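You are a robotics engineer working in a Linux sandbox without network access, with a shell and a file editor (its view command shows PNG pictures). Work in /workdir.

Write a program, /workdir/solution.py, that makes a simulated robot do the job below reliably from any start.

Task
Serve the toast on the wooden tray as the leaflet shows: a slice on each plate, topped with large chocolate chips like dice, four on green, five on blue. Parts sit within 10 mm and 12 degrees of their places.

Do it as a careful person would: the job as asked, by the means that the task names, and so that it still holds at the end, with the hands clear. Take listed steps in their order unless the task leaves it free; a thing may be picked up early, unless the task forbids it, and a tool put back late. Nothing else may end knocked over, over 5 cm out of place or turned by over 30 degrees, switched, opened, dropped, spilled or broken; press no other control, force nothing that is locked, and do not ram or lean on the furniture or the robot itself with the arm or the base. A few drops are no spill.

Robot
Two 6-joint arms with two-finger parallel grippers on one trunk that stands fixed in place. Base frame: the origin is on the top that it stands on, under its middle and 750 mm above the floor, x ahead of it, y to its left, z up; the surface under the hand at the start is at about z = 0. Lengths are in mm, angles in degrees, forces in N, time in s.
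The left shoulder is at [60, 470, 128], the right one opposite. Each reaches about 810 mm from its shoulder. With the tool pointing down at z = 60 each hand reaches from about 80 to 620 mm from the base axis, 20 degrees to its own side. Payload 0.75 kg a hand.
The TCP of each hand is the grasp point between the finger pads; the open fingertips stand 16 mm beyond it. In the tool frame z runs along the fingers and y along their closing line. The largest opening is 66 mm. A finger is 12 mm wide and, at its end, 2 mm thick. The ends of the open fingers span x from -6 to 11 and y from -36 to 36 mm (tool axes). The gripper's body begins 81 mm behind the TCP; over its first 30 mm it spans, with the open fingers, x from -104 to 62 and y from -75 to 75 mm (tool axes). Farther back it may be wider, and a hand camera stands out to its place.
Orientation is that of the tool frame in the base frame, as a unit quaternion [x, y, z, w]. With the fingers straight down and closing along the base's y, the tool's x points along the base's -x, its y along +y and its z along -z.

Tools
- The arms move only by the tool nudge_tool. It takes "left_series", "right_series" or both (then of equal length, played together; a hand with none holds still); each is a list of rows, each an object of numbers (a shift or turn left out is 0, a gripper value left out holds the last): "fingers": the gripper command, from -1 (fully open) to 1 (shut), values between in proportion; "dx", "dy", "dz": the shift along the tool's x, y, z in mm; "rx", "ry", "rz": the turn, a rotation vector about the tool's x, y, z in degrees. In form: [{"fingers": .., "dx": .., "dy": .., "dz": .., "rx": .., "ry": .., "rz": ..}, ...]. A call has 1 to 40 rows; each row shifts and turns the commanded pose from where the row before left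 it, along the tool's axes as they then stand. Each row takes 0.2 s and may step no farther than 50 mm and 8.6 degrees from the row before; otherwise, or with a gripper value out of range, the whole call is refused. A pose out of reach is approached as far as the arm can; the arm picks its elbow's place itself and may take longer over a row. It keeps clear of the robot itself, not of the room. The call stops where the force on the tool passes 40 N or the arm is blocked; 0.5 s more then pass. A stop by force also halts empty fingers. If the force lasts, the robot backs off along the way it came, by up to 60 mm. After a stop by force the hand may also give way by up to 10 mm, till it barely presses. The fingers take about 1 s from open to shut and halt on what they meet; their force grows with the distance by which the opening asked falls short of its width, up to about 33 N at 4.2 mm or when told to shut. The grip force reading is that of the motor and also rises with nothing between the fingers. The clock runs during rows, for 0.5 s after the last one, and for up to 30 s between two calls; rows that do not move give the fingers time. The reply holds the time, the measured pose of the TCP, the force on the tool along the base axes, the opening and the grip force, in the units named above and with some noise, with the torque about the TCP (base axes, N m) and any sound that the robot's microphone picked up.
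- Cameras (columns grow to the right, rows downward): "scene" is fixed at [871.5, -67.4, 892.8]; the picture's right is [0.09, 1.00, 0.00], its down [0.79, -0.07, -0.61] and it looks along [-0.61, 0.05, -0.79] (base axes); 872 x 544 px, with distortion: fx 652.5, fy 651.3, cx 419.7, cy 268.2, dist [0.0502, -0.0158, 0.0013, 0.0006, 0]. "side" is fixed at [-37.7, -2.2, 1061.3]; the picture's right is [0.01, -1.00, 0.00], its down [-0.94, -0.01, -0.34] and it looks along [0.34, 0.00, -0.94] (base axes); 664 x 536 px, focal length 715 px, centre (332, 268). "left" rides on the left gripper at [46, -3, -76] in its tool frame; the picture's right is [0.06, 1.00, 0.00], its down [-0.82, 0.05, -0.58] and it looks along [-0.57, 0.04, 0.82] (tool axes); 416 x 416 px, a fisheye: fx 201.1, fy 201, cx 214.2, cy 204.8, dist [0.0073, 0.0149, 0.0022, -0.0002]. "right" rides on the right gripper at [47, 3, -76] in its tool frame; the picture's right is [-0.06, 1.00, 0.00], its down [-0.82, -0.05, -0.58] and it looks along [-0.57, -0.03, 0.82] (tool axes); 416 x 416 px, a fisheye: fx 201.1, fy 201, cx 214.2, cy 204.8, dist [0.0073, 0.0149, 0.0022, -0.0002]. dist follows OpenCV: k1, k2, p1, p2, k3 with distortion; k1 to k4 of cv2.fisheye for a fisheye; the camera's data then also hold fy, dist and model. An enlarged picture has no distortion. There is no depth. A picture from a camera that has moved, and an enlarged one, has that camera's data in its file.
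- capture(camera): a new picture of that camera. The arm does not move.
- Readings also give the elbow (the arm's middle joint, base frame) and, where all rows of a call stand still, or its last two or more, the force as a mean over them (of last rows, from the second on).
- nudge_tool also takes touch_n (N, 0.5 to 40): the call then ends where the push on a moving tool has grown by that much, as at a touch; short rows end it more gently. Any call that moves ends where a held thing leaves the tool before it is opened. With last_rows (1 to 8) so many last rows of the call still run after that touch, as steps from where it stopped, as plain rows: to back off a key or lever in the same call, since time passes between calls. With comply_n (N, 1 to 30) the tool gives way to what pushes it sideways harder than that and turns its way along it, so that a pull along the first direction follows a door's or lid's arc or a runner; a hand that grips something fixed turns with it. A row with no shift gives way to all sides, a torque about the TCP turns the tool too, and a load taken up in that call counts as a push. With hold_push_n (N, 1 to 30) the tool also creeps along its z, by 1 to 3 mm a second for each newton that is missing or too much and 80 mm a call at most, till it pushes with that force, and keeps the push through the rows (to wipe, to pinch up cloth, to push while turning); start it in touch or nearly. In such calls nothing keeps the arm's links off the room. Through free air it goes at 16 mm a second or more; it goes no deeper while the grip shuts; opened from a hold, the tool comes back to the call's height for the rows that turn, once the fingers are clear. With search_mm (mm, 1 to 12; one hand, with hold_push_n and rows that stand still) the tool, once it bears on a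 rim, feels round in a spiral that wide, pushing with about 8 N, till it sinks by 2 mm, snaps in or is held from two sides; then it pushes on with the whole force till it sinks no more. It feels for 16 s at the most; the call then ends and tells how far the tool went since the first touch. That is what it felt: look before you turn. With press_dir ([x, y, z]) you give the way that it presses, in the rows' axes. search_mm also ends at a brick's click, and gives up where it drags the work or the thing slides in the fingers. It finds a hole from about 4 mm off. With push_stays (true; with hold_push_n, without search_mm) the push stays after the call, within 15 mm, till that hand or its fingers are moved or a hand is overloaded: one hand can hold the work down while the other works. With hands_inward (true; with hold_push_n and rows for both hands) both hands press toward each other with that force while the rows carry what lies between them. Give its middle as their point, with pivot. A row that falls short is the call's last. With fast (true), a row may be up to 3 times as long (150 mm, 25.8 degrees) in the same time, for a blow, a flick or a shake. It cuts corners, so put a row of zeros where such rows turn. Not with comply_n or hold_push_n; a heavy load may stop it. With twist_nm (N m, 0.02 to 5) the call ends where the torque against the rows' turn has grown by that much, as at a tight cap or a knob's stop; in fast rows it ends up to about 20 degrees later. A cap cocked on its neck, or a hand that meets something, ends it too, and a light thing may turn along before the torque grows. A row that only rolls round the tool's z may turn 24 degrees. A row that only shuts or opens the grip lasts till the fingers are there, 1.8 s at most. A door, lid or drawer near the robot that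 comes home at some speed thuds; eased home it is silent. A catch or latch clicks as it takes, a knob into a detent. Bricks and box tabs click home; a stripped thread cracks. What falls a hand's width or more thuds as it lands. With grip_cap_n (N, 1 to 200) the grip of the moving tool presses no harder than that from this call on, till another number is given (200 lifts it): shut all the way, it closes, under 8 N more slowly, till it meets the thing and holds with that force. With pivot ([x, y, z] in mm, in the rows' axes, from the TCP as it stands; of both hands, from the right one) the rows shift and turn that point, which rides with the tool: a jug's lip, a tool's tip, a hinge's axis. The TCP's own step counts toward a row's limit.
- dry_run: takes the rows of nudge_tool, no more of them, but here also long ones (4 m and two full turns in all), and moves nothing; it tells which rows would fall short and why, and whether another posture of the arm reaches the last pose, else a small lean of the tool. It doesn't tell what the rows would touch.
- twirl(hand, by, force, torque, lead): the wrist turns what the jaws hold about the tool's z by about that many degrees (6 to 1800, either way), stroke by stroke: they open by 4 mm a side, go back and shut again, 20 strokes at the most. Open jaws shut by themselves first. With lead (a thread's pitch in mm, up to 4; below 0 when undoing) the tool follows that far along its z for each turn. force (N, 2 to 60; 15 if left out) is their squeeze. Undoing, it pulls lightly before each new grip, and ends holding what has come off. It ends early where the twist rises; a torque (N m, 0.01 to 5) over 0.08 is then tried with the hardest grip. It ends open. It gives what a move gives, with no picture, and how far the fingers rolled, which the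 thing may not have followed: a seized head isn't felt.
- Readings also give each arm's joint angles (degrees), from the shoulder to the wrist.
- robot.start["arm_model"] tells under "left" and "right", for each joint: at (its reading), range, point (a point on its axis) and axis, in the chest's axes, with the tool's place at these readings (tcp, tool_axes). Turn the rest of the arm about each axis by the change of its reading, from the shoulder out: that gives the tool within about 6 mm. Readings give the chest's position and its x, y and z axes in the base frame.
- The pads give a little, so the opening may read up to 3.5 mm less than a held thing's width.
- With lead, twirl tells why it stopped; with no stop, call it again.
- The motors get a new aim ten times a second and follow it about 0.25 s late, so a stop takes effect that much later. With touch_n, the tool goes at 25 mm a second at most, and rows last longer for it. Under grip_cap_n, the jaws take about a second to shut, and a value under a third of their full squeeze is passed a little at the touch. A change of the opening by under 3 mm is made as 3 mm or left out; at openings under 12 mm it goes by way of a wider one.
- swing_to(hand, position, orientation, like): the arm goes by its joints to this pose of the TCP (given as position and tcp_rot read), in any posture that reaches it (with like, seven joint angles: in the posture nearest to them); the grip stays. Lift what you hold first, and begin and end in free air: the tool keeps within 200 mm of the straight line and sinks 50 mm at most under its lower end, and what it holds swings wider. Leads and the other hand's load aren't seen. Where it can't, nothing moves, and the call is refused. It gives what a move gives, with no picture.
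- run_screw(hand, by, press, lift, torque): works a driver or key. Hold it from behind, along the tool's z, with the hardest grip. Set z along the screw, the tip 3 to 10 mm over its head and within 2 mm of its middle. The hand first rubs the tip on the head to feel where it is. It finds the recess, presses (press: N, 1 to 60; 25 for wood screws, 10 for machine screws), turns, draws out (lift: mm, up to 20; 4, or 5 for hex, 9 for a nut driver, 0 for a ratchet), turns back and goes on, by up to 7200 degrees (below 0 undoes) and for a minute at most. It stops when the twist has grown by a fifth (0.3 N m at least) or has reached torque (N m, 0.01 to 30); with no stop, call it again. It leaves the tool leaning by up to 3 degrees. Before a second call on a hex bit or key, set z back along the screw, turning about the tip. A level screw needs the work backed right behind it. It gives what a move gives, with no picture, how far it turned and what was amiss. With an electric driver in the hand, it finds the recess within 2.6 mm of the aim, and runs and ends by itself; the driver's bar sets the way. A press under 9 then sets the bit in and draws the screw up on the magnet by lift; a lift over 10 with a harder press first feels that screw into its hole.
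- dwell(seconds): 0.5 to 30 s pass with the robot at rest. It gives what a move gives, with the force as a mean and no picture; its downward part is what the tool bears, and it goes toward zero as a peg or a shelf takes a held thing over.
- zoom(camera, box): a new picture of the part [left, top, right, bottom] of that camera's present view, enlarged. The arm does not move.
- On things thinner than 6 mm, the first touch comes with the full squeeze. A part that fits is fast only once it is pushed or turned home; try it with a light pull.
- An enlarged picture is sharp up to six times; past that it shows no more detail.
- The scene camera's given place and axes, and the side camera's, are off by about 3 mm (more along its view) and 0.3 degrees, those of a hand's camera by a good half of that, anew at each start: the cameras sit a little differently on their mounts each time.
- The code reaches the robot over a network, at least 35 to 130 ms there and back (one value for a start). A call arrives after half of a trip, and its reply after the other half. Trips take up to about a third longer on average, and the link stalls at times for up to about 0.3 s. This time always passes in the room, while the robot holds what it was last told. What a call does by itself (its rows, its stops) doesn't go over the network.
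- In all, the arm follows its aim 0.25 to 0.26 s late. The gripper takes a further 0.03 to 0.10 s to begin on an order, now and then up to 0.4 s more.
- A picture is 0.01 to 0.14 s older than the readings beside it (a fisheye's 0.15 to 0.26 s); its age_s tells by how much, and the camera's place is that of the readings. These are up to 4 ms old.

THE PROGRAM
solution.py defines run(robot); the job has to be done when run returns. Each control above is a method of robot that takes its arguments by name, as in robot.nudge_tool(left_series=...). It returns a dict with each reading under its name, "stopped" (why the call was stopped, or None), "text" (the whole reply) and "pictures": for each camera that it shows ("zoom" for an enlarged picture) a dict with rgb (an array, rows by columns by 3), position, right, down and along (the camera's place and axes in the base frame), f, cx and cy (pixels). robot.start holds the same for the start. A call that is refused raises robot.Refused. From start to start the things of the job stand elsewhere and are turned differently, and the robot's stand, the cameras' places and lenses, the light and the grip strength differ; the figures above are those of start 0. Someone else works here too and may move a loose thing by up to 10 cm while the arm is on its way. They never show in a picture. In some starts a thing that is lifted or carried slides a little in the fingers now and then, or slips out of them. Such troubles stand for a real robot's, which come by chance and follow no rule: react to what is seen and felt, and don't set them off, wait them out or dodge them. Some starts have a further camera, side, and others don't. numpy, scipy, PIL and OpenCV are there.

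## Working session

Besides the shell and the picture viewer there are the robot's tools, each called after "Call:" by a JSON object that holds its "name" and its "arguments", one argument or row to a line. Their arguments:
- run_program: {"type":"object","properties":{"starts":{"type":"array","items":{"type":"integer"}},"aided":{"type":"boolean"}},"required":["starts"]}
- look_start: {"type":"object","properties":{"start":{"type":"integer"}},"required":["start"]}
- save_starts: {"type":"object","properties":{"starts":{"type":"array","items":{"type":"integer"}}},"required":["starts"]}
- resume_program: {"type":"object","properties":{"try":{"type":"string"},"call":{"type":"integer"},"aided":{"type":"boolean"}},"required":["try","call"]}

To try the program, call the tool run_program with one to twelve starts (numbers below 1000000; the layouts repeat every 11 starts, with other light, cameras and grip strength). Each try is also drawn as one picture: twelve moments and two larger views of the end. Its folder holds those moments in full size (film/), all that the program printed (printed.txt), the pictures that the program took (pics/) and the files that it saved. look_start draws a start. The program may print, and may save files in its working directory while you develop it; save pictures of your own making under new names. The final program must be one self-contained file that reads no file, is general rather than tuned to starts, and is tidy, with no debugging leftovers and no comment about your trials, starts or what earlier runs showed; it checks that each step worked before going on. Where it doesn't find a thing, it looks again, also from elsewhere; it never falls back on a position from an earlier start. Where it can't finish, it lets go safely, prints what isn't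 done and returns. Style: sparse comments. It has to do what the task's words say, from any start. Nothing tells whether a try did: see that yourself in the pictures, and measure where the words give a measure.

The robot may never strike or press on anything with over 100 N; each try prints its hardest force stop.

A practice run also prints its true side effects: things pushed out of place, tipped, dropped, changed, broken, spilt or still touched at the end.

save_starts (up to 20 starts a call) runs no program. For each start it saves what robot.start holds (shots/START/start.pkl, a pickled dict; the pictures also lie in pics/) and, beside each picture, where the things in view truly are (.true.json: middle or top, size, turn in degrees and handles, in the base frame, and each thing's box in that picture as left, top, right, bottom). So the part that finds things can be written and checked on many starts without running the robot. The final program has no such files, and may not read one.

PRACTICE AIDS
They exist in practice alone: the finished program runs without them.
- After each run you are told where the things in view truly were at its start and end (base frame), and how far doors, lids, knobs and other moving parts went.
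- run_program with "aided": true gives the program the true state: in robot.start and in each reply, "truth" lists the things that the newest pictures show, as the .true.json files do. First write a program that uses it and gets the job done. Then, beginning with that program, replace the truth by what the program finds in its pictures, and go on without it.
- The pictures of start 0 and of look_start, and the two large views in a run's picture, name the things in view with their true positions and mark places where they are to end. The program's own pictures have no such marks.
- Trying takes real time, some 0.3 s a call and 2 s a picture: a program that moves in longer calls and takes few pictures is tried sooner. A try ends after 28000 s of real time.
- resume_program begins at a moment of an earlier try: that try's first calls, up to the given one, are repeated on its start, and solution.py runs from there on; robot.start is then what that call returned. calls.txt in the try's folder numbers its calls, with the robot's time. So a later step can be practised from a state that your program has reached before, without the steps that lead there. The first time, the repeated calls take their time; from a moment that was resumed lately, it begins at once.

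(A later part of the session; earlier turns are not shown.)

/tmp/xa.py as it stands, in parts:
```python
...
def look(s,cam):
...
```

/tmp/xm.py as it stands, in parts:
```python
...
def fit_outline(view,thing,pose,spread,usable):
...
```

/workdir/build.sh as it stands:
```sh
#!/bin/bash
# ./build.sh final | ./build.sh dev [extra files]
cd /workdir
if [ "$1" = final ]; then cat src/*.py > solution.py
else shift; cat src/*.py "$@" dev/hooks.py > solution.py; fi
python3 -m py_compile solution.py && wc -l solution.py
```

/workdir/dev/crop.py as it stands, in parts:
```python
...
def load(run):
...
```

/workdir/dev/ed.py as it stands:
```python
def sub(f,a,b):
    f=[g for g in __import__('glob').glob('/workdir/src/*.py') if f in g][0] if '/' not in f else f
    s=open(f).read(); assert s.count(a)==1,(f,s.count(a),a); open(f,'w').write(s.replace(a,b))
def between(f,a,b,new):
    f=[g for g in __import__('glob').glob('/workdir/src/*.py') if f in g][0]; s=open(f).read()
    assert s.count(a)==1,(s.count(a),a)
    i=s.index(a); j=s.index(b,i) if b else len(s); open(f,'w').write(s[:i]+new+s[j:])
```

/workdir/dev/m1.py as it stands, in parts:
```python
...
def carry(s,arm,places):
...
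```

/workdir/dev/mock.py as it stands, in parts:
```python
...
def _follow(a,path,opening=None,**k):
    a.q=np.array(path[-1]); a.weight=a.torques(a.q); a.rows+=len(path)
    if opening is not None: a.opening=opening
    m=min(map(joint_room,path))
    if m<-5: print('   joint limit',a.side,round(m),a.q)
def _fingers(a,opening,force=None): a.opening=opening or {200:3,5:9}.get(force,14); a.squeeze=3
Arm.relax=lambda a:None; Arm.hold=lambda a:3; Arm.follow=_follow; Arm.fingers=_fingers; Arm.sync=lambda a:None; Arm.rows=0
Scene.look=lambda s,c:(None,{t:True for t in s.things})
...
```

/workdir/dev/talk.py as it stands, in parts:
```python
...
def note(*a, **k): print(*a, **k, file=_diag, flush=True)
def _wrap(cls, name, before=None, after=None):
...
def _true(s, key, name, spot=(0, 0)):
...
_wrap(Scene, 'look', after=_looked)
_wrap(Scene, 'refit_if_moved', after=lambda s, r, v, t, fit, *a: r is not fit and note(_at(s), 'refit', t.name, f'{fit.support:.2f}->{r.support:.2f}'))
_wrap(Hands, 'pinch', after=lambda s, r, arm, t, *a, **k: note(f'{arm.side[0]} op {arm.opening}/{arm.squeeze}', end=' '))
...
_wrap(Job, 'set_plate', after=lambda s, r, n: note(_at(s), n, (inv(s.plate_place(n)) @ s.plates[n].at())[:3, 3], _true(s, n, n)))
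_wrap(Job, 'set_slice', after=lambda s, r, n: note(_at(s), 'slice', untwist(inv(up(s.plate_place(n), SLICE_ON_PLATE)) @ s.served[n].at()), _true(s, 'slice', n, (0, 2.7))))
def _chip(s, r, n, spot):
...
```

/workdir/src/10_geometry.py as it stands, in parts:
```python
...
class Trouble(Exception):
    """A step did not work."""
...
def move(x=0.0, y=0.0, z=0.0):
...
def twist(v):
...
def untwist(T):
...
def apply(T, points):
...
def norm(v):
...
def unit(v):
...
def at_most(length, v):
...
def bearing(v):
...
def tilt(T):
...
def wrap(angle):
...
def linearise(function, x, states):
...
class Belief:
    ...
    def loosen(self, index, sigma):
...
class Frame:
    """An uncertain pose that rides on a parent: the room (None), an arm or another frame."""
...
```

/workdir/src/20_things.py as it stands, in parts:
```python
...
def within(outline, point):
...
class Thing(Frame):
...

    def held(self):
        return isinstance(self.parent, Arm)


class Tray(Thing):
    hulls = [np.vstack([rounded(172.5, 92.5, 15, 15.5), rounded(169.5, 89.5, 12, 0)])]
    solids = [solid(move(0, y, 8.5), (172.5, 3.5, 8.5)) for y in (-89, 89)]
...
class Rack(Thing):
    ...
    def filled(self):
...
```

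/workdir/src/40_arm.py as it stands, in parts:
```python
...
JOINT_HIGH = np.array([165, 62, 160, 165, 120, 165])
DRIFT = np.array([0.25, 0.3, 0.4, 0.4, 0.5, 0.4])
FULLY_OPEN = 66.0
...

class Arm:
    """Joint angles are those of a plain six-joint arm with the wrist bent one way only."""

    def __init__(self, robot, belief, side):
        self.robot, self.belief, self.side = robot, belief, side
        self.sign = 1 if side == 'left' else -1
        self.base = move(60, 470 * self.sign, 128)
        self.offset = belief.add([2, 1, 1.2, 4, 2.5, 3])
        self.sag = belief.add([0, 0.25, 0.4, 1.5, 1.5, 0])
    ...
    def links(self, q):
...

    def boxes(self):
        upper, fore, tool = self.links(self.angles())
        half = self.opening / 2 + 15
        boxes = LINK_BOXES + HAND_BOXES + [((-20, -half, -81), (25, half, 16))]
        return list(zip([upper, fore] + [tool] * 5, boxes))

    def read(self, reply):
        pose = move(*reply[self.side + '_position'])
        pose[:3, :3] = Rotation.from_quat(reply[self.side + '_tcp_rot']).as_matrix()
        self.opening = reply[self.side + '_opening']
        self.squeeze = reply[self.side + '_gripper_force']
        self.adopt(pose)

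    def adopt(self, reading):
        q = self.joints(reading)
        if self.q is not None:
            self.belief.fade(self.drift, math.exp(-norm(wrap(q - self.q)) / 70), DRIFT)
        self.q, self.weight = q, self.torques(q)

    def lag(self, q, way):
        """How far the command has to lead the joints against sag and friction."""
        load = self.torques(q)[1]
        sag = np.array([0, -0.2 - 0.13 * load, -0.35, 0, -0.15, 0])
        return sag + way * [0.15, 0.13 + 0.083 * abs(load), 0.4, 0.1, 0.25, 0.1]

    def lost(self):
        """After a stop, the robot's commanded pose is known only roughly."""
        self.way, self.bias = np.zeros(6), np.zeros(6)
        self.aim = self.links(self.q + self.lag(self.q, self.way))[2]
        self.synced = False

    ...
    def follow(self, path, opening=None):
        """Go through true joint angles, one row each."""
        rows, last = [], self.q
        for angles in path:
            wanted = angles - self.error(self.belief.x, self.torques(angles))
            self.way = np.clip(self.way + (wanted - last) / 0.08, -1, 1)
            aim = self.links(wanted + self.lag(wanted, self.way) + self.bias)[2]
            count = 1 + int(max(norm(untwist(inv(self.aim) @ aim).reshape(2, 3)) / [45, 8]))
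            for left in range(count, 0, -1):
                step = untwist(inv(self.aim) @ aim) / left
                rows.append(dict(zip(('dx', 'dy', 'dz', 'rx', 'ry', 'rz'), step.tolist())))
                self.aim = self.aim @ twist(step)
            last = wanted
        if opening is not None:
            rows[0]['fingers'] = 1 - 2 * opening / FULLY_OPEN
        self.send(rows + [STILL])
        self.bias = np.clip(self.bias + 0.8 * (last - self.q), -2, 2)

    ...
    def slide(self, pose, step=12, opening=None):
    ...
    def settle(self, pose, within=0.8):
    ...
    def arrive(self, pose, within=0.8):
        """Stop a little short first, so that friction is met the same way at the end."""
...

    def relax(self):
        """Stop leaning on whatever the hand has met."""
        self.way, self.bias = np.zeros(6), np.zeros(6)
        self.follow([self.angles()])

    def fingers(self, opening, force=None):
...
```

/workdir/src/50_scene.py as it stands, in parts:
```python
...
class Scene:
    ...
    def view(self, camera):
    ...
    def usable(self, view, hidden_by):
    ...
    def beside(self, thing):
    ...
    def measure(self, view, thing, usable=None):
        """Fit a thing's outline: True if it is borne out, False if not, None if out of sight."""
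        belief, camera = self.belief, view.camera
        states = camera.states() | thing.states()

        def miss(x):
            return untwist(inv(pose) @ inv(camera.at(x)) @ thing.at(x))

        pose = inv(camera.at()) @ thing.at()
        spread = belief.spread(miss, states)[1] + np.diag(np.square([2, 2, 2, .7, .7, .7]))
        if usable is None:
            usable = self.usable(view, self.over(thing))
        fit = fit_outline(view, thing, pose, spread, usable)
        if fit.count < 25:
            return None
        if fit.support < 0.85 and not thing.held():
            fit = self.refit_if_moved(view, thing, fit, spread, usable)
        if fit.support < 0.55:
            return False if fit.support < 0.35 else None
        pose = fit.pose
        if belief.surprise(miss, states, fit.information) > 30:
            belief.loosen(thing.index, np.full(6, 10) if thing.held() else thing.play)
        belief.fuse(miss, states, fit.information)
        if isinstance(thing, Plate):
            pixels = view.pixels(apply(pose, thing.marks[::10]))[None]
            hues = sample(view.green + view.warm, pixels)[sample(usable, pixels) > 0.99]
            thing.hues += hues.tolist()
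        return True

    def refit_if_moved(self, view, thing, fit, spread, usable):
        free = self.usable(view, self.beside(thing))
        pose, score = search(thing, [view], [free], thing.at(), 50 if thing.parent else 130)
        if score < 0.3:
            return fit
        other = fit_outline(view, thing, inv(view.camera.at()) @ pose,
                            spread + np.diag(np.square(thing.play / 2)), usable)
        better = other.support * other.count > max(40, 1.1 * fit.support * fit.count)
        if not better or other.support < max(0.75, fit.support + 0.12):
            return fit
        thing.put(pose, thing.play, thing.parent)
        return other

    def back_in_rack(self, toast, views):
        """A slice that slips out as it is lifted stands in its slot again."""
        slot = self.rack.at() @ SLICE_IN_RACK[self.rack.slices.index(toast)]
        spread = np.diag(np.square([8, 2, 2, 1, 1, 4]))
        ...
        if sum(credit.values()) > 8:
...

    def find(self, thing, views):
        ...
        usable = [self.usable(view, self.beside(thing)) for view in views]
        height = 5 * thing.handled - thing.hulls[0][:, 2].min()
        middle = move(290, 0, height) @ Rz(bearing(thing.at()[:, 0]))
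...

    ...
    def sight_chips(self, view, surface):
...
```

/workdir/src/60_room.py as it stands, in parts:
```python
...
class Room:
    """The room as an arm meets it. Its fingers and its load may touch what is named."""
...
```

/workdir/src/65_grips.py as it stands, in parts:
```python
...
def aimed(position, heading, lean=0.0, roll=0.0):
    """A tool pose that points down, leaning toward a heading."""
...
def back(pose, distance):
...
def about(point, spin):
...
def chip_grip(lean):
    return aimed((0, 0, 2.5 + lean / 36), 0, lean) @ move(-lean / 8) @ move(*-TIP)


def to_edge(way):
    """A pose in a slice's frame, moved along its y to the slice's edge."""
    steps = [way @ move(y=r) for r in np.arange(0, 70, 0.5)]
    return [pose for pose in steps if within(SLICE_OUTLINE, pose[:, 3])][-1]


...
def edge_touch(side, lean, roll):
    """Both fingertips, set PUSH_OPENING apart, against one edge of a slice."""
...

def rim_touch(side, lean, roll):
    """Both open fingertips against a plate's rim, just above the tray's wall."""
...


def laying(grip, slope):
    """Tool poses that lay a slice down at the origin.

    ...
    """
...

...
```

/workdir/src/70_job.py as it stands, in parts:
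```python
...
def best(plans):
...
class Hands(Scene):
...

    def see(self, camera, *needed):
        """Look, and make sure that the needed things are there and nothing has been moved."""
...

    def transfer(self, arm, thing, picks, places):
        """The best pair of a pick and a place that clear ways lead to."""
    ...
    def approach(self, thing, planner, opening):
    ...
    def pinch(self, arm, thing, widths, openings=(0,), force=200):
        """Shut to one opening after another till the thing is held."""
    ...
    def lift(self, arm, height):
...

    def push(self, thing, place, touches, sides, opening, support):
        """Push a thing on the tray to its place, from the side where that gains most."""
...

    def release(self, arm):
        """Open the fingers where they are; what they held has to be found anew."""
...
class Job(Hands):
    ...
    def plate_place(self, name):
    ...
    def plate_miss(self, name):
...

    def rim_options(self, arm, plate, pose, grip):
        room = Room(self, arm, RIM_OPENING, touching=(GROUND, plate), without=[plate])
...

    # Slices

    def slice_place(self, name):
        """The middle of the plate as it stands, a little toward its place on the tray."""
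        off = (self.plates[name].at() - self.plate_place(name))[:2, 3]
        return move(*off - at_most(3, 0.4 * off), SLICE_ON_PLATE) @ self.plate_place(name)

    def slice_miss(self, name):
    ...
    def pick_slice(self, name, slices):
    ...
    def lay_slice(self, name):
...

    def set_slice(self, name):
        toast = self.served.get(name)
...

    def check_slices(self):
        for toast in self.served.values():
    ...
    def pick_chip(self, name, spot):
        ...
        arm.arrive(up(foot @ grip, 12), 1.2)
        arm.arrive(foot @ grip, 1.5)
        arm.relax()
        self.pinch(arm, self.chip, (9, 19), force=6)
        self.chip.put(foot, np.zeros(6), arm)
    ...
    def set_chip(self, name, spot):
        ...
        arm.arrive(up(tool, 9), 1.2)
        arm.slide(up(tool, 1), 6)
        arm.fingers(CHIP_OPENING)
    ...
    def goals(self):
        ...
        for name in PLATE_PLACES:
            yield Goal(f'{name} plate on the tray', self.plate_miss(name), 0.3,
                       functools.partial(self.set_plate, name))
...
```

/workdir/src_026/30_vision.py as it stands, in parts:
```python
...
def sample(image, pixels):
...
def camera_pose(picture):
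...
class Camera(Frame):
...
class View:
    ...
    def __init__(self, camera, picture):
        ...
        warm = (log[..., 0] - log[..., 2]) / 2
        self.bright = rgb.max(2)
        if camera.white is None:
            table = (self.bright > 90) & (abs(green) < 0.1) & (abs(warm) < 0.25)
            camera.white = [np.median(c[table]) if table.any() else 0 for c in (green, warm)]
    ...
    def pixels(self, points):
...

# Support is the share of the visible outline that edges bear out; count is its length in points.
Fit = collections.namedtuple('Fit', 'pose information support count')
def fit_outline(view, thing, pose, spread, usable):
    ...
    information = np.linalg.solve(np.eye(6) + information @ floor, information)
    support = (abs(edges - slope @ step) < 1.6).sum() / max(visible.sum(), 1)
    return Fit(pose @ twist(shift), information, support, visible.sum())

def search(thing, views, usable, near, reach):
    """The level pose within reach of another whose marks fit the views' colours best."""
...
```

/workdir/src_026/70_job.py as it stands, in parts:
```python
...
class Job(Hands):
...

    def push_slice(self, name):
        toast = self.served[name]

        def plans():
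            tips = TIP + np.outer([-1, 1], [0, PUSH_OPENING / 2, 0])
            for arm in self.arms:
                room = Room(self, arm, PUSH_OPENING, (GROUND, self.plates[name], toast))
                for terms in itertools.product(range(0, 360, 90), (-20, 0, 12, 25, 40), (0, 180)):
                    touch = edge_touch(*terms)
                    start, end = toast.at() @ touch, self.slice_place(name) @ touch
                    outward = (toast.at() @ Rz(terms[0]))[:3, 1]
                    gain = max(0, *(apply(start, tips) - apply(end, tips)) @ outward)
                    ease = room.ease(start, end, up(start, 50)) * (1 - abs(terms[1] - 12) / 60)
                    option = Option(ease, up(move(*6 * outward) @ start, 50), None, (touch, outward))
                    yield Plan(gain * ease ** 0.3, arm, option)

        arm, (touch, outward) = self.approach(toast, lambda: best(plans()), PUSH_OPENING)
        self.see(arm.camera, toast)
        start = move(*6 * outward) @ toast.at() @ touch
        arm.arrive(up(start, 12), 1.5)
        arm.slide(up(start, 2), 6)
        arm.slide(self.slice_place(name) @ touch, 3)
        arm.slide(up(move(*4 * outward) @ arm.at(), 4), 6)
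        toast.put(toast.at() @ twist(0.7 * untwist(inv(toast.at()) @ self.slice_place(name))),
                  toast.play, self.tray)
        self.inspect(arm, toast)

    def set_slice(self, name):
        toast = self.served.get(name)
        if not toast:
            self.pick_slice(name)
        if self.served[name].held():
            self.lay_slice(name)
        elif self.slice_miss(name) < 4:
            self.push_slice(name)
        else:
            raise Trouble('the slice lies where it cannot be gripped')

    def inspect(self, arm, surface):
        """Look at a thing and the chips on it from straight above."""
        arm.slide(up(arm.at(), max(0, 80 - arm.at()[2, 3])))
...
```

```bash
cd /workdir && cat > dev/armfit.py <<'E'
exec(open('/workdir/dev/load.py').read())
from scipy.optimize import minimize
import scipy.linalg as sl
np.set_printoptions(precision=2)
A=Arm.__new__(Arm); sets=[]
for f in sorted(glob.glob('/tmp/arm_*.pkl')):
    D=pickle.load(open(f,'rb'))
    for side in('left','right'):
        ds=[d for d in D if d['side']==side and d['fits']][:40]; M=ds[-1]['mount']; A.base=ds[0]['base']; rows=[]
        for d in ds:
            H=np.zeros((6,6)); g=np.zeros(6); cam0=A.links(d['q']+d['err'])[2]@M
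            for name,pose,info,tr,bel in d['fits']:
                if tr['tilt']>1: continue
                T=move(*tr['centre'][:2],tr['foot_top_z'][0])@Rz(bearing(bel[:,0]))
                if name=='tray': T=T@Rz(wrap(2*(tr['yaw']-bearing(bel[:,0])))/2)
                v,J=linearise(lambda c:untwist(inv(pose)@inv(cam0@twist(c))@T),np.zeros(6),range(6))
                W=np.linalg.solve(np.eye(6)+info@np.diag(np.square([.5,.5,.5,.3,.3,.3])),info)
                H+=J.T@W@J; g-=J.T@W@v
            w,V=np.linalg.eigh((H+H.T)/2); k=w>1e-3
            if not k.any(): continue
            S=(V[:,k]*np.sqrt(w[k])).T; y=V[:,k].T@g/np.sqrt(w[k])
            def camf(x):
                u,fo,t=A.links(d['q']+x[:6])
                t=move(*u[:3,2]*x[18]+fo[:3,2]*x[19])@t
                return untwist(inv(cam0)@A.base@twist(x[12:18])@inv(A.base)@t@M@twist(x[6:12]))
            x0=np.r_[d['err'],np.zeros(14)]; J=S@linearise(camf,x0,range(20))[1]
            rows.append((J,y+J@x0,d))
        sets.append((f[9:-4]+side[0],np.vstack([r[0] for r in rows]),np.concatenate([r[1] for r in rows]),[r[2] for r in rows for _ in r[1]]))
pickle.dump(sets,open('/tmp/sets.pkl','wb'))
E
python3 dev/armfit.py; cat > dev/armfit2.py <<'E'
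import pickle,numpy as np,scipy.linalg as sl,sys
from scipy.optimize import minimize
np.set_printoptions(precision=2,suppress=True,linewidth=200)
sets=pickle.load(open('/tmp/sets.pkl','rb'))
def comps(J,ds,names):
    q=np.array([d['q'] for d in ds]); tau=np.array([d['tau'] for d in ds]); n=np.array([d['n'] for d in ds]); way=np.array([d['way'] for d in ds]); out={}
    dist=np.linalg.norm(q[:,None]-q,axis=2); o=lambda a:np.outer(a,a)
    for j in range(6):
        B=o(J[:,j]); r=np.radians(q[:,j]); dq=r[:,None]-r
        ks=dict(off=1,sag=o(tau[:,j]),play=o(np.tanh(tau[:,j]/.05)),way=o(way[:,j]),lin=o(r-np.radians([0,20,90,0,70,0][j])),h1=np.cos(dq),h2=np.cos(2*dq),h3=np.cos(3*dq),white=n[:,None]==n,drift=np.exp(-dist/70))
        for k in names:
            if k in ks: out[k,j]=B*ks[k]
    out['mount',0]=J[:,6:9]@J[:,6:9].T; out['mount',1]=J[:,9:12]@J[:,9:12].T
    if 'base' in names:
        for i,(a,b) in enumerate(((12,14),(14,15),(15,17),(18,20))): out['base',i]=J[:,a:b]@J[:,a:b].T
    out['noise',0]=np.eye(len(n))
    return out
def fit(names):
    C=[comps(J,ds,names) for _,J,y,ds in sets]; keys=list(C[0]); C=[np.array(list(c.values()),np.float32) for c in C]
    def f(p):
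        v=np.exp(2*p); L=0; g=0
        for c,(_,J,y,ds) in zip(C,sets):
            K=np.tensordot(v,c,1); ch=sl.cho_factor(K); Ki=sl.cho_solve(ch,np.eye(len(y))); a=Ki@y
            L+=.5*y@a+np.log(np.diag(ch[0])).sum(); g=g+v*np.tensordot(c,Ki-np.outer(a,a),2)
        return L,g
    r=minimize(f,np.full(len(keys),-.5),jac=True,method='L-BFGS-B',bounds=[(-4,2.2)]*(len(keys)-1)+[(-1,1)],options=dict(maxiter=40))
    print('nll %.0f'%r.fun,'; '.join(f"{k} {np.exp([x for x,kk in zip(r.x,keys) if kk[0]==k])}" for k in dict.fromkeys(k for k,_ in keys)),flush=True)
for a in sys.argv[1:]: fit(a.split(','))
E
time timeout 500 python3 dev/armfit2.py off,sag,drift off,sag,play,way,lin,h1,h2,h3,white,drift,base
```

```text
nll 12590 off [1.79 9.03 0.69 4.53 7.88 2.88]; sag [0.61 1.69 3.18 3.18 9.03 0.61]; drift [0.02 8.06 9.03 1.33 9.03 5.18]; mount [9.03 2.52]; noise [2.72]
nll 11933 off [0.12 9.03 0.67 5.03 0.82 3.96]; sag [0.61 0.13 4.1  8.87 9.03 0.61]; play [0.61 9.03 0.67 0.05 9.03 0.61]; way [0.02 0.05 0.16 0.02 0.07 0.02]; lin [5.64 9.03 0.57 0.79 0.91 1.15]; h1 [0.15 9.03 0.51 0.63 1.06 3.78]; h2 [0.14 8.01 0.37 0.19 7.6  3.75]; h3 [4.94 9.03 0.34 2.57 9.03 6.49]; white [0.02 2.66 3.36 0.12 1.83 0.02]; drift [0.02 4.46 9.03 0.02 8.01 0.03]; mount [0.07 0.03]; base [9.03 9.03 0.5  9.03]; noise [2.72]
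real	0m26.166s
user	0m50.728s
sys	0m0.453s
```

```bash
cd /workdir && python3 - <<'E'
import pickle,glob,numpy as np
np.set_printoptions(precision=1,suppress=True)
for f in sorted(glob.glob('/tmp/arm_*.pkl')):
    D=pickle.load(open(f,'rb')); out={}
    for d in D:
        for name,pose,info,tr,bel in d['fits']:
            out.setdefault(name,[]).append(bel[:3,3]-np.r_[tr['centre'][:2],tr['foot_top_z'][0]])
    print(f[13:-4],*[f"{k[:4]} {np.median(v,0)} {np.abs(v).max():.0f}" for k,v in out.items()])
E
```

```text
start12 tray [-6.   2.3 -1.2] 7 gree [-4.7  2.2 -0.2] 6 blue [-4.8  2.2 -0.3] 5 dish [-5.5  3.8 -2.3] 6
start20 tray [ 0.1 -0.5 -1.2] 7 dish [-1.6 -3.1 -2.1] 5 gree [ 0.7 -0.9  0.4] 3 blue [-0.8 -0.3 -0. ] 4
start21 tray [-6.3 -0.3 -1.1] 7 gree [-6.3 -1.1 -1.1] 7 blue [-4.4 -0.5 -0.2] 6 dish [-6.2 -2.8 -1.8] 7
start22 tray [-4.2 -2.5 -1.1] 4 gree [-3.3 -1.1 -0.8] 574 blue [-3.3 -3.  -0.5] 5
start23 tray [-6.6  2.1 -1. ] 7 gree [-5.4  2.5 -0.3] 6 blue [-5.3  3.2  0.1] 6 dish [-5.9  2.4 -1.9] 6
start24 tray [-2.1  0.7 -1. ] 5 gree [-0.9 -0.1  0.2] 5 blue [-1.3  0.4 -0.3] 3 dish [-0.6 -0.6 -2.3] 4
start25 tray [-5.8  2.2 -0.6] 6 gree [-5.5  3.   0.8] 12 blue [-5.7  3.1  0.5] 6 dish [-4.1  1.9 -2.3] 4
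start26 tray [-1.  -2.2 -1.5] 6 dish [ 2.7  0.2 -2.2] 4 blue [-0.3 -1.5 -0.4] 683 gree [-1.9 -3.7  0.5] 6
start27 tray [ 0.6  0.2 -1.1] 2 dish [ 3.5 -0.2 -2.3] 4 gree [0.5 0.3 0.7] 2 blue [ 0.3  1.4 -0.7] 2
start28 tray [-1.   1.8 -1. ] 4 gree [-0.9  2.   0.5] 572 blue [-0.5  1.  -0. ] 4 dish [-1.2  0.  -2.3] 2
start29 tray [ 2.2  2.3 -1.1] 3 dish [ 4.2  1.9 -2.3] 5 gree [2.9 1.4 0. ] 4 blue [ 3.2  1.9 -1. ] 4
start30 tray [-2.6 -0.7 -1.4] 4 dish [-2.5 -1.2 -2.2] 3 gree [-1.3 -0.5 -0.1] 4 blue [-2.4 -1.7 -0.5] 3
```

```bash
cd /workdir && sed -i "s/if tr\['tilt'\]>1: continue/if tr['tilt']>1 or norm(bel[:2,3]-tr['centre'][:2])>11: continue/; s/tr\['foot_top_z'\]\[0\])@Rz/tr['foot_top_z'][0]-{'tray':1.1,'dish':2.2}.get(name,0))@Rz/" dev/armfit.py && python3 dev/armfit.py && time timeout 500 python3 dev/armfit2.py off,sag,drift off,sag,play,way,lin,h1,h2,h3,white,drift,base
```

```text
nll 2632 off [1.22 1.02 0.53 2.7  1.67 2.17]; sag [0.61 0.08 0.14 0.16 0.21 0.61]; drift [0.2  0.22 0.23 0.2  0.22 0.24]; mount [1.46 0.08]; noise [0.58]
nll 1726 off [0.89 0.47 0.19 2.66 1.5  2.04]; sag [0.61 0.02 0.02 0.09 0.17 0.61]; play [0.61 0.47 0.19 0.02 0.02 0.61]; way [0.02 0.02 0.02 0.02 0.02 0.02]; lin [0.12 0.23 0.07 0.05 0.11 0.02]; h1 [0.16 0.08 0.03 0.02 0.02 0.03]; h2 [0.03 0.03 0.02 0.02 0.03 0.03]; h3 [0.06 0.1  0.02 0.02 0.02 0.06]; white [0.02 0.02 0.02 0.02 0.02 0.02]; drift [0.06 0.11 0.02 0.07 0.05 0.11]; mount [0.54 0.1 ]; base [4.1  1.81 0.35 1.  ]; noise [0.59]
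real	0m25.901s
user	0m50.282s
sys	0m0.451s
```

```bash
cd /workdir && timeout 500 python3 dev/armfit2.py off,drift,base off,lin,drift,base off,sag,drift,base off,sag,lin,drift,base off,h1,drift,base; python3 - <<'E'
import pickle,numpy as np
np.set_printoptions(precision=1,suppress=True)
for s in (0,1,2,12):
    st=pickle.load(open(f'/workdir/shots/{s}/start.pkl','rb'))
    print(s,st['chest position'],st['chest axes'][0],[ (st['arm_model'][k]['joints'][1]['point'] if 'joints' in st['arm_model'][k] else list(st['arm_model'][k])) for k in('left','right')])
E
```

```text
nll 1688 off [0.87 0.56 0.28 2.66 1.47 2.02]; drift [0.08 0.14 0.02 0.08 0.06 0.11]; mount [0.65 0.1 ]; base [4.23 1.64 0.33 1.24]; noise [0.6]
nll 1650 off [0.88 0.63 0.28 2.64 1.48 2.01]; lin [0.12 0.35 0.11 0.09 0.08 0.02]; drift [0.08 0.11 0.02 0.07 0.06 0.13]; mount [0.6 0.1]; base [4.16 1.81 0.35 1.03]; noise [0.6]
nll 1658 off [0.86 0.96 0.33 2.65 1.48 2.02]; sag [0.61 0.06 0.02 0.09 0.15 0.61]; drift [0.08 0.11 0.02 0.07 0.06 0.12]; mount [0.61 0.1 ]; base [4.22 1.91 0.35 1.03]; noise [0.6]
nll 1648 off [0.88 0.7  0.28 2.64 1.47 2.02]; sag [0.61 0.03 0.02 0.04 0.15 0.61]; lin [0.11 0.31 0.11 0.08 0.11 0.02]; drift [0.08 0.11 0.02 0.07 0.05 0.13]; mount [0.59 0.1 ]; base [4.17 1.74 0.34 1.01]; noise [0.6]
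nll 1650 off [0.91 0.69 0.29 2.65 1.48 2.01]; h1 [0.17 0.34 0.08 0.08 0.08 0.03]; drift [0.08 0.11 0.02 0.07 0.06 0.12]; mount [0.59 0.1 ]; base [4.15 1.82 0.35 1.01]; noise [0.59]
0 [-0.1, -0.0, 127.8] [1.0, -0.0002, 0.0] [['at', 'range', 'point', 'axis', 'slides', 'tcp', 'tool_axes'], ['at', 'range', 'point', 'axis', 'slides', 'tcp', 'tool_axes']]
1 [0.0, 0.0, 127.9] [1.0, 0.0, 0.0] [['at', 'range', 'point', 'axis', 'slides', 'tcp', 'tool_axes'], ['at', 'range', 'point', 'axis', 'slides', 'tcp', 'tool_axes']]
2 [-0.0, 0.1, 127.9] [1.0, -0.0002, 0.0] [['at', 'range', 'point', 'axis', 'slides', 'tcp', 'tool_axes'], ['at', 'range', 'point', 'axis', 'slides', 'tcp', 'tool_axes']]
12 [0.0, 0.0, 128.0] [1.0, -0.0002, 0.0] [['at', 'range', 'point', 'axis', 'slides', 'tcp', 'tool_axes'], ['at', 'range', 'point', 'axis', 'slides', 'tcp', 'tool_axes']]
```

```bash
cd /workdir && cp -r src src_029
cat > /tmp/p.py <<'E'
exec(open('/workdir/dev/ed.py').read())
sub('40_','DRIFT = np.array([0.25, 0.3, 0.4, 0.4, 0.5, 0.4])','DRIFT = np.array([0.12, 0.18, 0.15, 0.15, 0.15, 0.2])')
between('40_','class Arm:','    def boxes(self):','''def link_poses(base, q):
    upper = base @ Rz(q[0]) @ Ry(q[1] + BEND)
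    fore = upper @ move(z=UPPER_ARM) @ Ry(q[2] - BEND)
    return upper, fore, fore @ move(z=FOREARM) @ Rz(q[3]) @ Ry(q[4]) @ Rz(q[5]) @ move(z=HAND)


def joint_angles(base, pose):
    """Out of reach they come out beyond the limits."""
    pose = inv(base) @ pose
    wrist = pose[:3, 3] - HAND * pose[:3, 2]
    c = (wrist @ wrist - UPPER_ARM ** 2 - FOREARM ** 2) / (2 * UPPER_ARM * FOREARM)
    elbow = math.acos(min(1.0, max(-1.0, c)))
    lean = 90 - bearing((norm(wrist[:2]), wrist[2]))
    lean -= bearing((UPPER_ARM + FOREARM * math.cos(elbow), FOREARM * math.sin(elbow)))
    elbow = math.degrees(elbow)
    M = inv(Rz(bearing(wrist)) @ Ry(lean + elbow)) @ pose
    return np.array([bearing(wrist), lean - BEND, elbow + BEND,
                     bearing(M[:, 2]), tilt(M), bearing((-M[2, 0], M[2, 1]))])


def torques(q):
    """What an arm's own weight puts on each joint, in N m."""
    upper, fore, tool = link_poses(np.eye(4), q)
    elbow, wrist = fore[:3, 3], tool[:3, 3] - HAND * tool[:3, 2]
    hand = 0.9 * 90 * tool[:3, 2]
    lower = hand + 1.3 * (wrist - elbow)
    whole = lower + 2.1 * elbow
    pitch = (fore @ Rz(q[3]))[:3, 1]
    pairs = (whole, upper[:3, 1]), (lower, upper[:3, 1]), (hand, fore[:3, 2]), (hand, pitch)
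    return 0.0098 * np.array([0] + [m[0] * a[1] - m[1] * a[0] for m, a in pairs] + [0])


class Arm:
    """Joint angles are those of a plain six-joint arm with the wrist bent one way only.

    Readings and commands refer to the nominal base, true poses to the shoulder as it is believed.
    """

    def __init__(self, robot, belief, side):
        self.robot, self.belief, self.side = robot, belief, side
        self.sign = 1 if side == 'left' else -1
        self.base = move(60, 470 * self.sign, 128)
        self.shoulder = Frame(belief, self.base, [4.5, 4.5, 2, 0.4, 0.4, 0])
        self.offset = belief.add([1.2, 1, 0.6, 3.5, 2, 2.5])
        self.sag = belief.add([0, 0.1, 0.1, 0.3, 0.3, 0])
        self.drift = belief.add(DRIFT)
        self.load, self.grip = None, None
        self.q = None
        self.read(robot.start)
        self.lost()
        picture = robot.start['pictures'][side]
        self.mount = inv(self.nominal(self.q)) @ camera_pose(picture)
        self.camera = Camera(belief, side, self.at() @ self.mount, [1, 1, 2, .2, .2, .2], self)

    def nominal(self, q):
        return link_poses(self.base, q)[2]

    def links(self, q, x=None):
        return link_poses(self.shoulder.at(x), q)

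    def joints(self, pose):
        return joint_angles(self.shoulder.at(), pose)

    def error(self, x, weight):
        return x[self.offset] + x[self.drift] + x[self.sag] * weight

    def angles(self, x=None):
        return self.q + self.error(self.belief.x if x is None else x, self.weight)

    def at(self, x=None):
        return self.links(self.angles(x), x)[2]

    def states(self):
        return set(np.r_[self.offset, self.sag[1:5], self.drift]) | self.shoulder.states()

''')
sub('40_',"        q = self.joints(reading)\n","        q = joint_angles(self.base, reading)\n")
sub('40_',"q, self.torques(q)","q, torques(q)")
sub('40_',"self.torques(q)[1]","torques(q)[1]")
sub('40_',"self.torques(angles)","torques(angles)")
sub('40_',"self.links(self.q + self.lag(self.q, self.way))[2]","self.nominal(self.q + self.lag(self.q, self.way))")
sub('40_',"self.links(wanted + self.lag(wanted, self.way) + self.bias)[2]","self.nominal(wanted + self.lag(wanted, self.way) + self.bias)")
sub('40_',"        self.adopt(pose)\n","        self.upthrust = reply[self.side + '_wrist_force'][2]\n        self.adopt(pose)\n")
sub('40_','''    def relax(self):''','''    def lower(self, pose):
        """Come down to a pose on a hard floor, or to the floor if that is met first."""
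        for _ in range(3):
            self.slide(pose)
            if self.at()[2, 3] < pose[2, 3] + 1 or self.upthrust > 3.5:
                break
        self.relax()

    def relax(self):''')
sub('30_',"        self.bright = rgb.max(2)\n","        self.bright = rgb.max(2)\n        self.glare = np.float32(rgb.min(2) > 240)\n")
sub('30_',"""    support = (abs(edges - slope @ step) < 1.6).sum() / max(visible.sum(), 1)
""","""    credit = 0.45 * visible * sample(view.glare, pixels[None])[0]
    credit[np.flatnonzero(found)[abs(edges - slope @ step) < 1.6]] = 1
    support = credit.sum() / max(visible.sum(), 1)
""")
sub('30_',"# Support is the share of the visible outline that edges bear out; count is its length in points.","# Support is the share of the visible outline that edges bear out, glare counting neither way;\n# count is its length in points.")
sub('50_',"""            fit = self.refit_if_moved(view, thing, fit, spread, usable)
""","""            fit = self.refit(view, thing, fit, spread, usable)
""")
sub('50_',"""thing.held() else thing.play)
""","""thing.held() else thing.play)
            if camera.parent:
                belief.loosen(camera.parent.drift, 2 * DRIFT)
""")
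between('50_','    def refit_if_moved','    def back_in_rack','''    def refit(self, view, thing, fit, spread, usable):
        """Try again with more leeway, and then wherever nearby the thing may have been moved to."""
        free = self.usable(view, self.beside(thing))
        moved, score = search(thing, [view], [free], thing.at(), 50 if thing.parent else 130)
        for pose in [thing.at()] * (fit.support < 0.55) + [moved] * int(score > 0.3):
            other = fit_outline(view, thing, inv(view.camera.at()) @ pose,
                                spread + np.diag(np.square(thing.play / 2 + ASKEW / 4)), usable)
            better = other.support * other.count > max(40, 1.1 * fit.support * fit.count)
            if better and other.support > max(0.75, fit.support + 0.12):
                thing.put(pose, thing.play, thing.parent)
                return other
        return fit

''')
sub('50_',"[thing.at()] * (fit.support < 0.55)","[thing.at()] * int(fit.support < 0.55)")
E
python3 /tmp/p.py; sed -i "s/'refit_if_moved'/'refit'/" dev/talk.py
cat > dev/bias.py <<'E'
import pickle,glob,sys,numpy as np
np.set_printoptions(precision=1,suppress=True)
for s in sys.argv[1:]:
    D=pickle.load(open(f'/tmp/arm_{s}.pkl','rb')); out={}
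    for d in D:
        for name,pose,info,tr,bel in d['fits']:
            out.setdefault(name,[]).append(bel[:3,3]-np.r_[tr['centre'][:2],tr['foot_top_z'][0]])
    print(s,len(D),*[f"{k[:4]} {np.median(out[k],0)}" for k in sorted(out)],*[f"{d['n']}{d['side'][0]}:{np.linalg.norm((d['after']-d['before'])[:3,3]):.0f}" for d in D if d['n']>10 and np.linalg.norm((d['after']-d['before'])[:3,3])>3.5])
E
cp /tmp/xa.py dev/xarm.py
R="029_start20 029_start21 029_start24 029_start25"; echo $R | xargs -n1 -P2 sh -c 'timeout 280 python3 dev/replay.py $0 9999 dev/xarm.py 2>&1 | tail -2'; python3 dev/bias.py $R
```

```text
calls 53 pics 16 time 81.1
diverged at 44
CRASH IndexError('list index out of range') ['set_slice:377', 'lay_slice:354', 'slice_places:316', 'laying:76', 'to_edge:40']
calls 128 pics 31 time 255.5
CRASH IndexError('list index out of range') ['set_slice:377', 'lay_slice:354', 'slice_places:316', 'laying:76', 'to_edge:40']
calls 132 pics 32 time 229.3
The toast is served.
calls 472 pics 68 time 700.5
029_start20 19 blue [-6.4  0.3 -0.8] dish [-5.8 -1.3 -2.5] gree [-3.7 -0.2  0.6] tray [-5.3  0.4 -0.6] 16l:5 18r:4
029_start21 8 gree [-0.7  0.4  0.2] tray [ 1.9  2.  -0.5] 11l:4
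029_start24 20 blue [-3.7 -1.2 -0.5] dish [-3.2 -1.9 -2.6] gree [-3.5 -0.4 -0.1] tray [-4.4 -0.  -0.7]
029_start25 54 blue [-1.1  4.6 -0.3] dish [ 0.2  2.5 -2.3] gree [-0.7  3.5  0.6] tray [-1.2  2.8 -0.8] 11l:5 16l:4 23r:5
```

```bash
cd /workdir && cat > /tmp/p.py <<'E'
exec(open('/workdir/dev/ed.py').read())
sub('50_',"height = 5 * thing.handled - thing.hulls[0][:, 2].min()","height = 5 * thing.handled - min(0, thing.hulls[0][:, 2].min())")
sub('65_',"    return [pose for pose in steps if within(SLICE_OUTLINE, pose[:, 3])][-1]","    return next((pose for pose in steps if within(SLICE_OUTLINE, pose[:, 3])), way)")
sub('65_',"np.arange(0, 70, 0.5)","np.arange(70, 0, -0.5)")
sub('65_',"2.5 + lean / 36","0.5 + lean / 24")
between('65_','def rim_touch','def laying','')
sub('20_','''    def held(self):
        return isinstance(self.parent, Arm)
''','''    def held(self):
        return isinstance(self.parent, Arm)

    def sure(self):
        return self.known and np.sqrt(self.belief.P.diagonal()[self.index[:2]].max()) < 4.5
''')
between('70_','    def see(self','    def transfer(','''    def confirm(self, camera, *needed):
        """Look for the needed things; where this camera cannot tell, the fixed ones decide."""
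        view, seen = self.look(camera)
        for thing in needed:
            sights = itertools.chain([seen], (self.look(other)[1] for other in self.fixed))
            if not next((s[thing] for s in sights if s.get(thing) is not None), thing.sure()):
                raise Trouble(f'the {thing.name} is not where it should be')
        return view

    def see(self, camera, *needed):
        """Look, and make sure that nothing has been moved."""
        before = {t: t.at() for t in self.things if t.known and not t.held()}
        view = self.confirm(camera, *needed)
        for thing, pose in before.items():
            if norm((thing.at() - pose)[:3, 3]) > 15:
                raise Trouble(f'the {thing.name} has moved')
        return view

    def inspect(self, arm, surface):
        """Look at a thing and the chips on it from straight above."""
        arm.slide(up(arm.at(), max(0, 80 - arm.at()[2, 3])))
        room, middle = Room(self, arm, FULLY_OPEN), surface.at()[:3, 3]
        heading = bearing(middle - arm.base[:3, 3])
        poses = {lean: aimed(middle, heading, lean) @ move(-25, 0, -100) for lean in (0, 10, 20, 30)}
        self.go(arm, poses[max(poses, key=lambda k: room.ease(poses[k]) * (60 - k))], FULLY_OPEN)
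        self.sight_chips(self.confirm(arm.camera, surface), surface)

''')
between('70_','    def push(self','    def release(','')
between('70_','    def rim_options','    # Slices','''    def plate_offset(self, name):
        return (self.plate_place(name) - self.plates[name].at())[:2, 3]

    def rim_options(self, arm, plate, pose, grip, shift=(0, 0)):
        room = Room(self, arm, RIM_OPENING, touching=(GROUND, plate), without=[plate])
        options = []
        for heading in range(0, 360, 10):
            tool = pose @ Rz(heading) @ grip
            outside = up(back(tool, 45), 70)
            ease = room.ease(tool, move(*shift) @ tool, back(tool, 15), up(tool, 55), outside)
            options.append(Option(ease, outside, up(tool, 55), Rz(heading) @ grip))
        return options

    def plate_places(self, arm, name, grip):
        options = self.rim_options(arm, self.plates[name], self.plate_place(name), grip)
        return [option._replace(before=option.after) for option in options]

    def plan_plate(self, name, shift=(0, 0)):
        plate = self.plates[name]
        return best(self.transfer(arm, plate, self.rim_options(arm, plate, plate.at(), grip, shift),
                                  self.plate_places(arm, name, grip))
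                    for arm in self.arms for grip in map(rim_grip, (90, -90)))

    def grip_plate(self, name, shift):
        plate = self.plates[name]
        arm, grip = self.approach(plate, lambda: self.plan_plate(name, shift), RIM_OPENING)
        self.see(arm.camera, plate)
        arm.slide(back(plate.at() @ grip, 40))
        arm.arrive(back(plate.at() @ grip, 24), 1.5)
        self.see(arm.camera, plate)
        arm.slide(back(plate.at() @ grip, 17))
        arm.arrive(plate.at() @ grip, 3)
        self.pinch(arm, plate, (1, 8))
        arm.grip = grip
        return arm

    def lift_plate(self, arm, plate):
        droop = about(apply(arm.at(), PINCH), 17 * unit(np.cross([0, 0, 1], arm.at()[:3, 2])))
        plate.put(droop @ plate.at(), [3, 3, 6, 4, 4, 0], arm)
        self.lift(arm, 55)
        self.see(arm.camera, plate)

    def bring_plate(self, arm, name):
        plate = self.plates[name]
        grip = self.carry(arm, self.plate_places(arm, name, arm.grip))
        for camera in self.fixed:
            self.see(camera)
        self.belief.loosen(plate.index, [3, 3, 3, 3, 3, 0])
        self.see(arm.camera, plate)
        droop = tilt(plate.at()) * unit(np.cross(plate.at()[:3, 2], [0, 0, 1]))
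        level = about(apply(arm.at(), PINCH), droop) @ plate.at()
        slip = (level - arm.at() @ inv(grip))[:2, 3]
        tool = move(*at_most(4, slip) - slip) @ self.plate_place(name) @ grip
        arm.settle(up(tool, 45), 1.5)
        arm.arrive(up(tool, 2), 2)
        plate.put(self.plate_place(name), [5, 5, 1, 1, 1, 0], self.tray)

    def seat_plate(self, arm, name):
        """Slide a plate that is gripped and stands on the tray to its place, and let go."""
        plate, arm.load = self.plates[name], None
        for _ in range(3):
            self.see(arm.camera)
            shift = self.plate_offset(name)
            if norm(shift) < 2.5:
                break
            arm.settle(move(*shift) @ arm.at(), 1.2)
            plate.put(move(*shift) @ plate.at(), [3, 3, 1, 1, 1, 0], self.tray)
        arm.relax()
        arm.fingers(16)
        plate.put(move(*-self.plate_offset(name)) @ self.plate_place(name),
                  [5, 5, 0.5, 0.3, 0.3, 0], self.tray)
        arm.slide(up(back(arm.at(), 2), 4), opening=28)
        arm.slide(back(arm.at(), 40), 8)
        arm.slide(up(arm.at(), 60))
        self.see(arm.camera, plate)

    def set_plate(self, name):
        plate = self.plates[name]
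        nearby = self.plate_miss(name) < (6 if name in self.served else 2)
        arm = plate.parent
        if not plate.held():
            arm = self.grip_plate(name, self.plate_offset(name) * nearby)
            if not nearby:
                self.lift_plate(arm, plate)
        if not nearby:
            self.bring_plate(arm, name)
        self.seat_plate(arm, name)

''')
sub('70_','''        off = (self.plates[name].at() - self.plate_place(name))[:2, 3]
''','''        off = -self.plate_offset(name)
''')
between('70_','    def set_slice','    def check_slices','''    def push_slice(self, name):
        """Push a slice to its place on the plate, from the side where that gains most."""
        toast = self.served[name]
        tips = TIP + np.outer([-1, 1], [0, PUSH_OPENING / 2, 0])

        def stroke(touch, outward):
            return toast.at() @ move(*5 * outward) @ touch, self.slice_place(name) @ touch

        def plans():
            for arm in self.arms:
                room = Room(self, arm, PUSH_OPENING, (GROUND, self.plates[name], toast))
                for side, lean, roll in itertools.product(
                        range(0, 360, 90), (-20, 0, 12, 25, 40), (0, 180)):
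                    touch, outward = edge_touch(side, lean, roll)
                    start, end = stroke(touch, outward)
                    ways = apply(touch, tips) - apply(inv(toast.at()) @ end, tips)
                    ease = room.ease(start, end, up(start, 50)) * (1 - abs(lean - 10) / 60)
                    yield Plan(max(0, *ways @ outward) * ease ** 0.3, arm,
                               Option(ease, up(start, 50), None, (touch, outward)))

        arm, (touch, outward) = self.approach(toast, lambda: best(plans()), PUSH_OPENING)
        self.see(arm.camera, toast)
        start, end = stroke(touch, outward)
        arm.arrive(up(start, 12), 1.5)
        arm.slide(up(start, 2), 6)
        arm.slide(end, 3)
        arm.slide(up(move(*4 * toast.at()[:3, :3] @ outward) @ arm.at(), 4), 6)
        pushed = untwist(inv(toast.at()) @ self.slice_place(name))
        toast.put(toast.at() @ twist(0.7 * pushed), toast.play, self.tray)
        self.inspect(arm, toast)

    def set_slice(self, name):
        toast = self.served.get(name)
        if self.slice_miss(name) < 4:
            self.push_slice(name)
        else:
            if not toast or not toast.held():
                self.pick_slice(name, [toast] if toast else self.rack.filled())
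            self.lay_slice(name)

''')
sub('70_','''        arm.arrive(foot @ grip, 1.5)
        arm.relax()
''','''        arm.slide(up(foot @ grip, 5))
        arm.fingers(21)
        arm.lower(foot @ grip)
''')
sub('70_',"arm.slide(up(tool, 1), 6)","arm.slide(up(tool, 2), 6)")
sub('70_',"self.plate_miss(name), 0.3,","self.plate_miss(name), 0.35,")
sub('dev/talk.py',"_wrap(Job, 'set_slice',","""def _seen(s, r, cam, *needed):
    if cam.parent and not cam.parent.load and cam.parent.opening < 9:
        n = min(s.plates, key=lambda n: norm(s.plates[n].at()[:3, 3] - apply(cam.parent.at(), (0, 0, 80))))
        note('ingrip', -s.plate_offset(n), _true(s, n, n), end=' ')
_wrap(Hands, 'see', after=_seen)
_wrap(Job, 'set_slice',""")
E
python3 /tmp/p.py; sed -i 's/^Arm.relax=lambda a:None;/Arm.upthrust=0; Arm.relax=lambda a:None;/; s/a.torques(a.q)/torques(a.q)/' dev/mock.py; timeout 500 python3 dev/m1.py 0 8 9 10 | cut -c1-250; ./build.sh dev dev/talk.py
```

```text
l:green 0.82 45 | r:blue  0.54 45 | l:slice 0.42 (0, 45) | l:slice 0.73 (180, 37) | r:chip 0.56 12 | r:chip 0.57 0 | r:chip 0.59 24 | r:chip 0.56 12 | r:chip 0.67 0 | r:chip 0.67 0 | r:chip 0.68 0 | r:chip 0.65 0 | r:chip 0.67 0 | 
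== 0 end 180 rows 1658 23.9s
l:green 0.52 45 | r:blue  0.52 45 | l:slice 0.73 (180, 45) | l:slice 0.65 (180, 45) | r:chip 0.61 24 | r:chip 0.61 12 | r:chip 0.44 12 | r:chip 0.55 0 | r:chip 0.68 0 | r:chip 0.68 0 | r:chip 0.69 0 | r:chip 0.68 0 | r:chip 0.69 0 | 
== 8 end 0 rows 1572 25.8s
l:green 0.51 45 | r:blue  0.61 45 | l:slice 0.75 (180, 45) | l:slice 0.67 (180, 45) | r:chip 0.59 24 | r:chip 0.59 12 | r:chip 0.63 24 | r:chip 0.48 0 | r:chip 0.68 0 | r:chip 0.67 0 | r:chip 0.68 0 | r:chip 0.68 0 | r:chip 0.69 0 | 
== 9 end 180 rows 1557 25.4s
l:green 0.78 45 | r:blue  0.56 45 | l:slice 0.67 (0, 37) | l:slice 0.64 (180, 45) | r:chip 0.62 12 | r:chip 0.63 0 | r:chip 0.44 12 | r:chip 0.44 0 | r:chip 0.68 0 | r:chip 0.68 0 | r:chip 0.69 0 | r:chip 0.67 0 | r:chip 0.68 0 | 
== 10 end 180 rows 1713 19.1s
1925 solution.py
```

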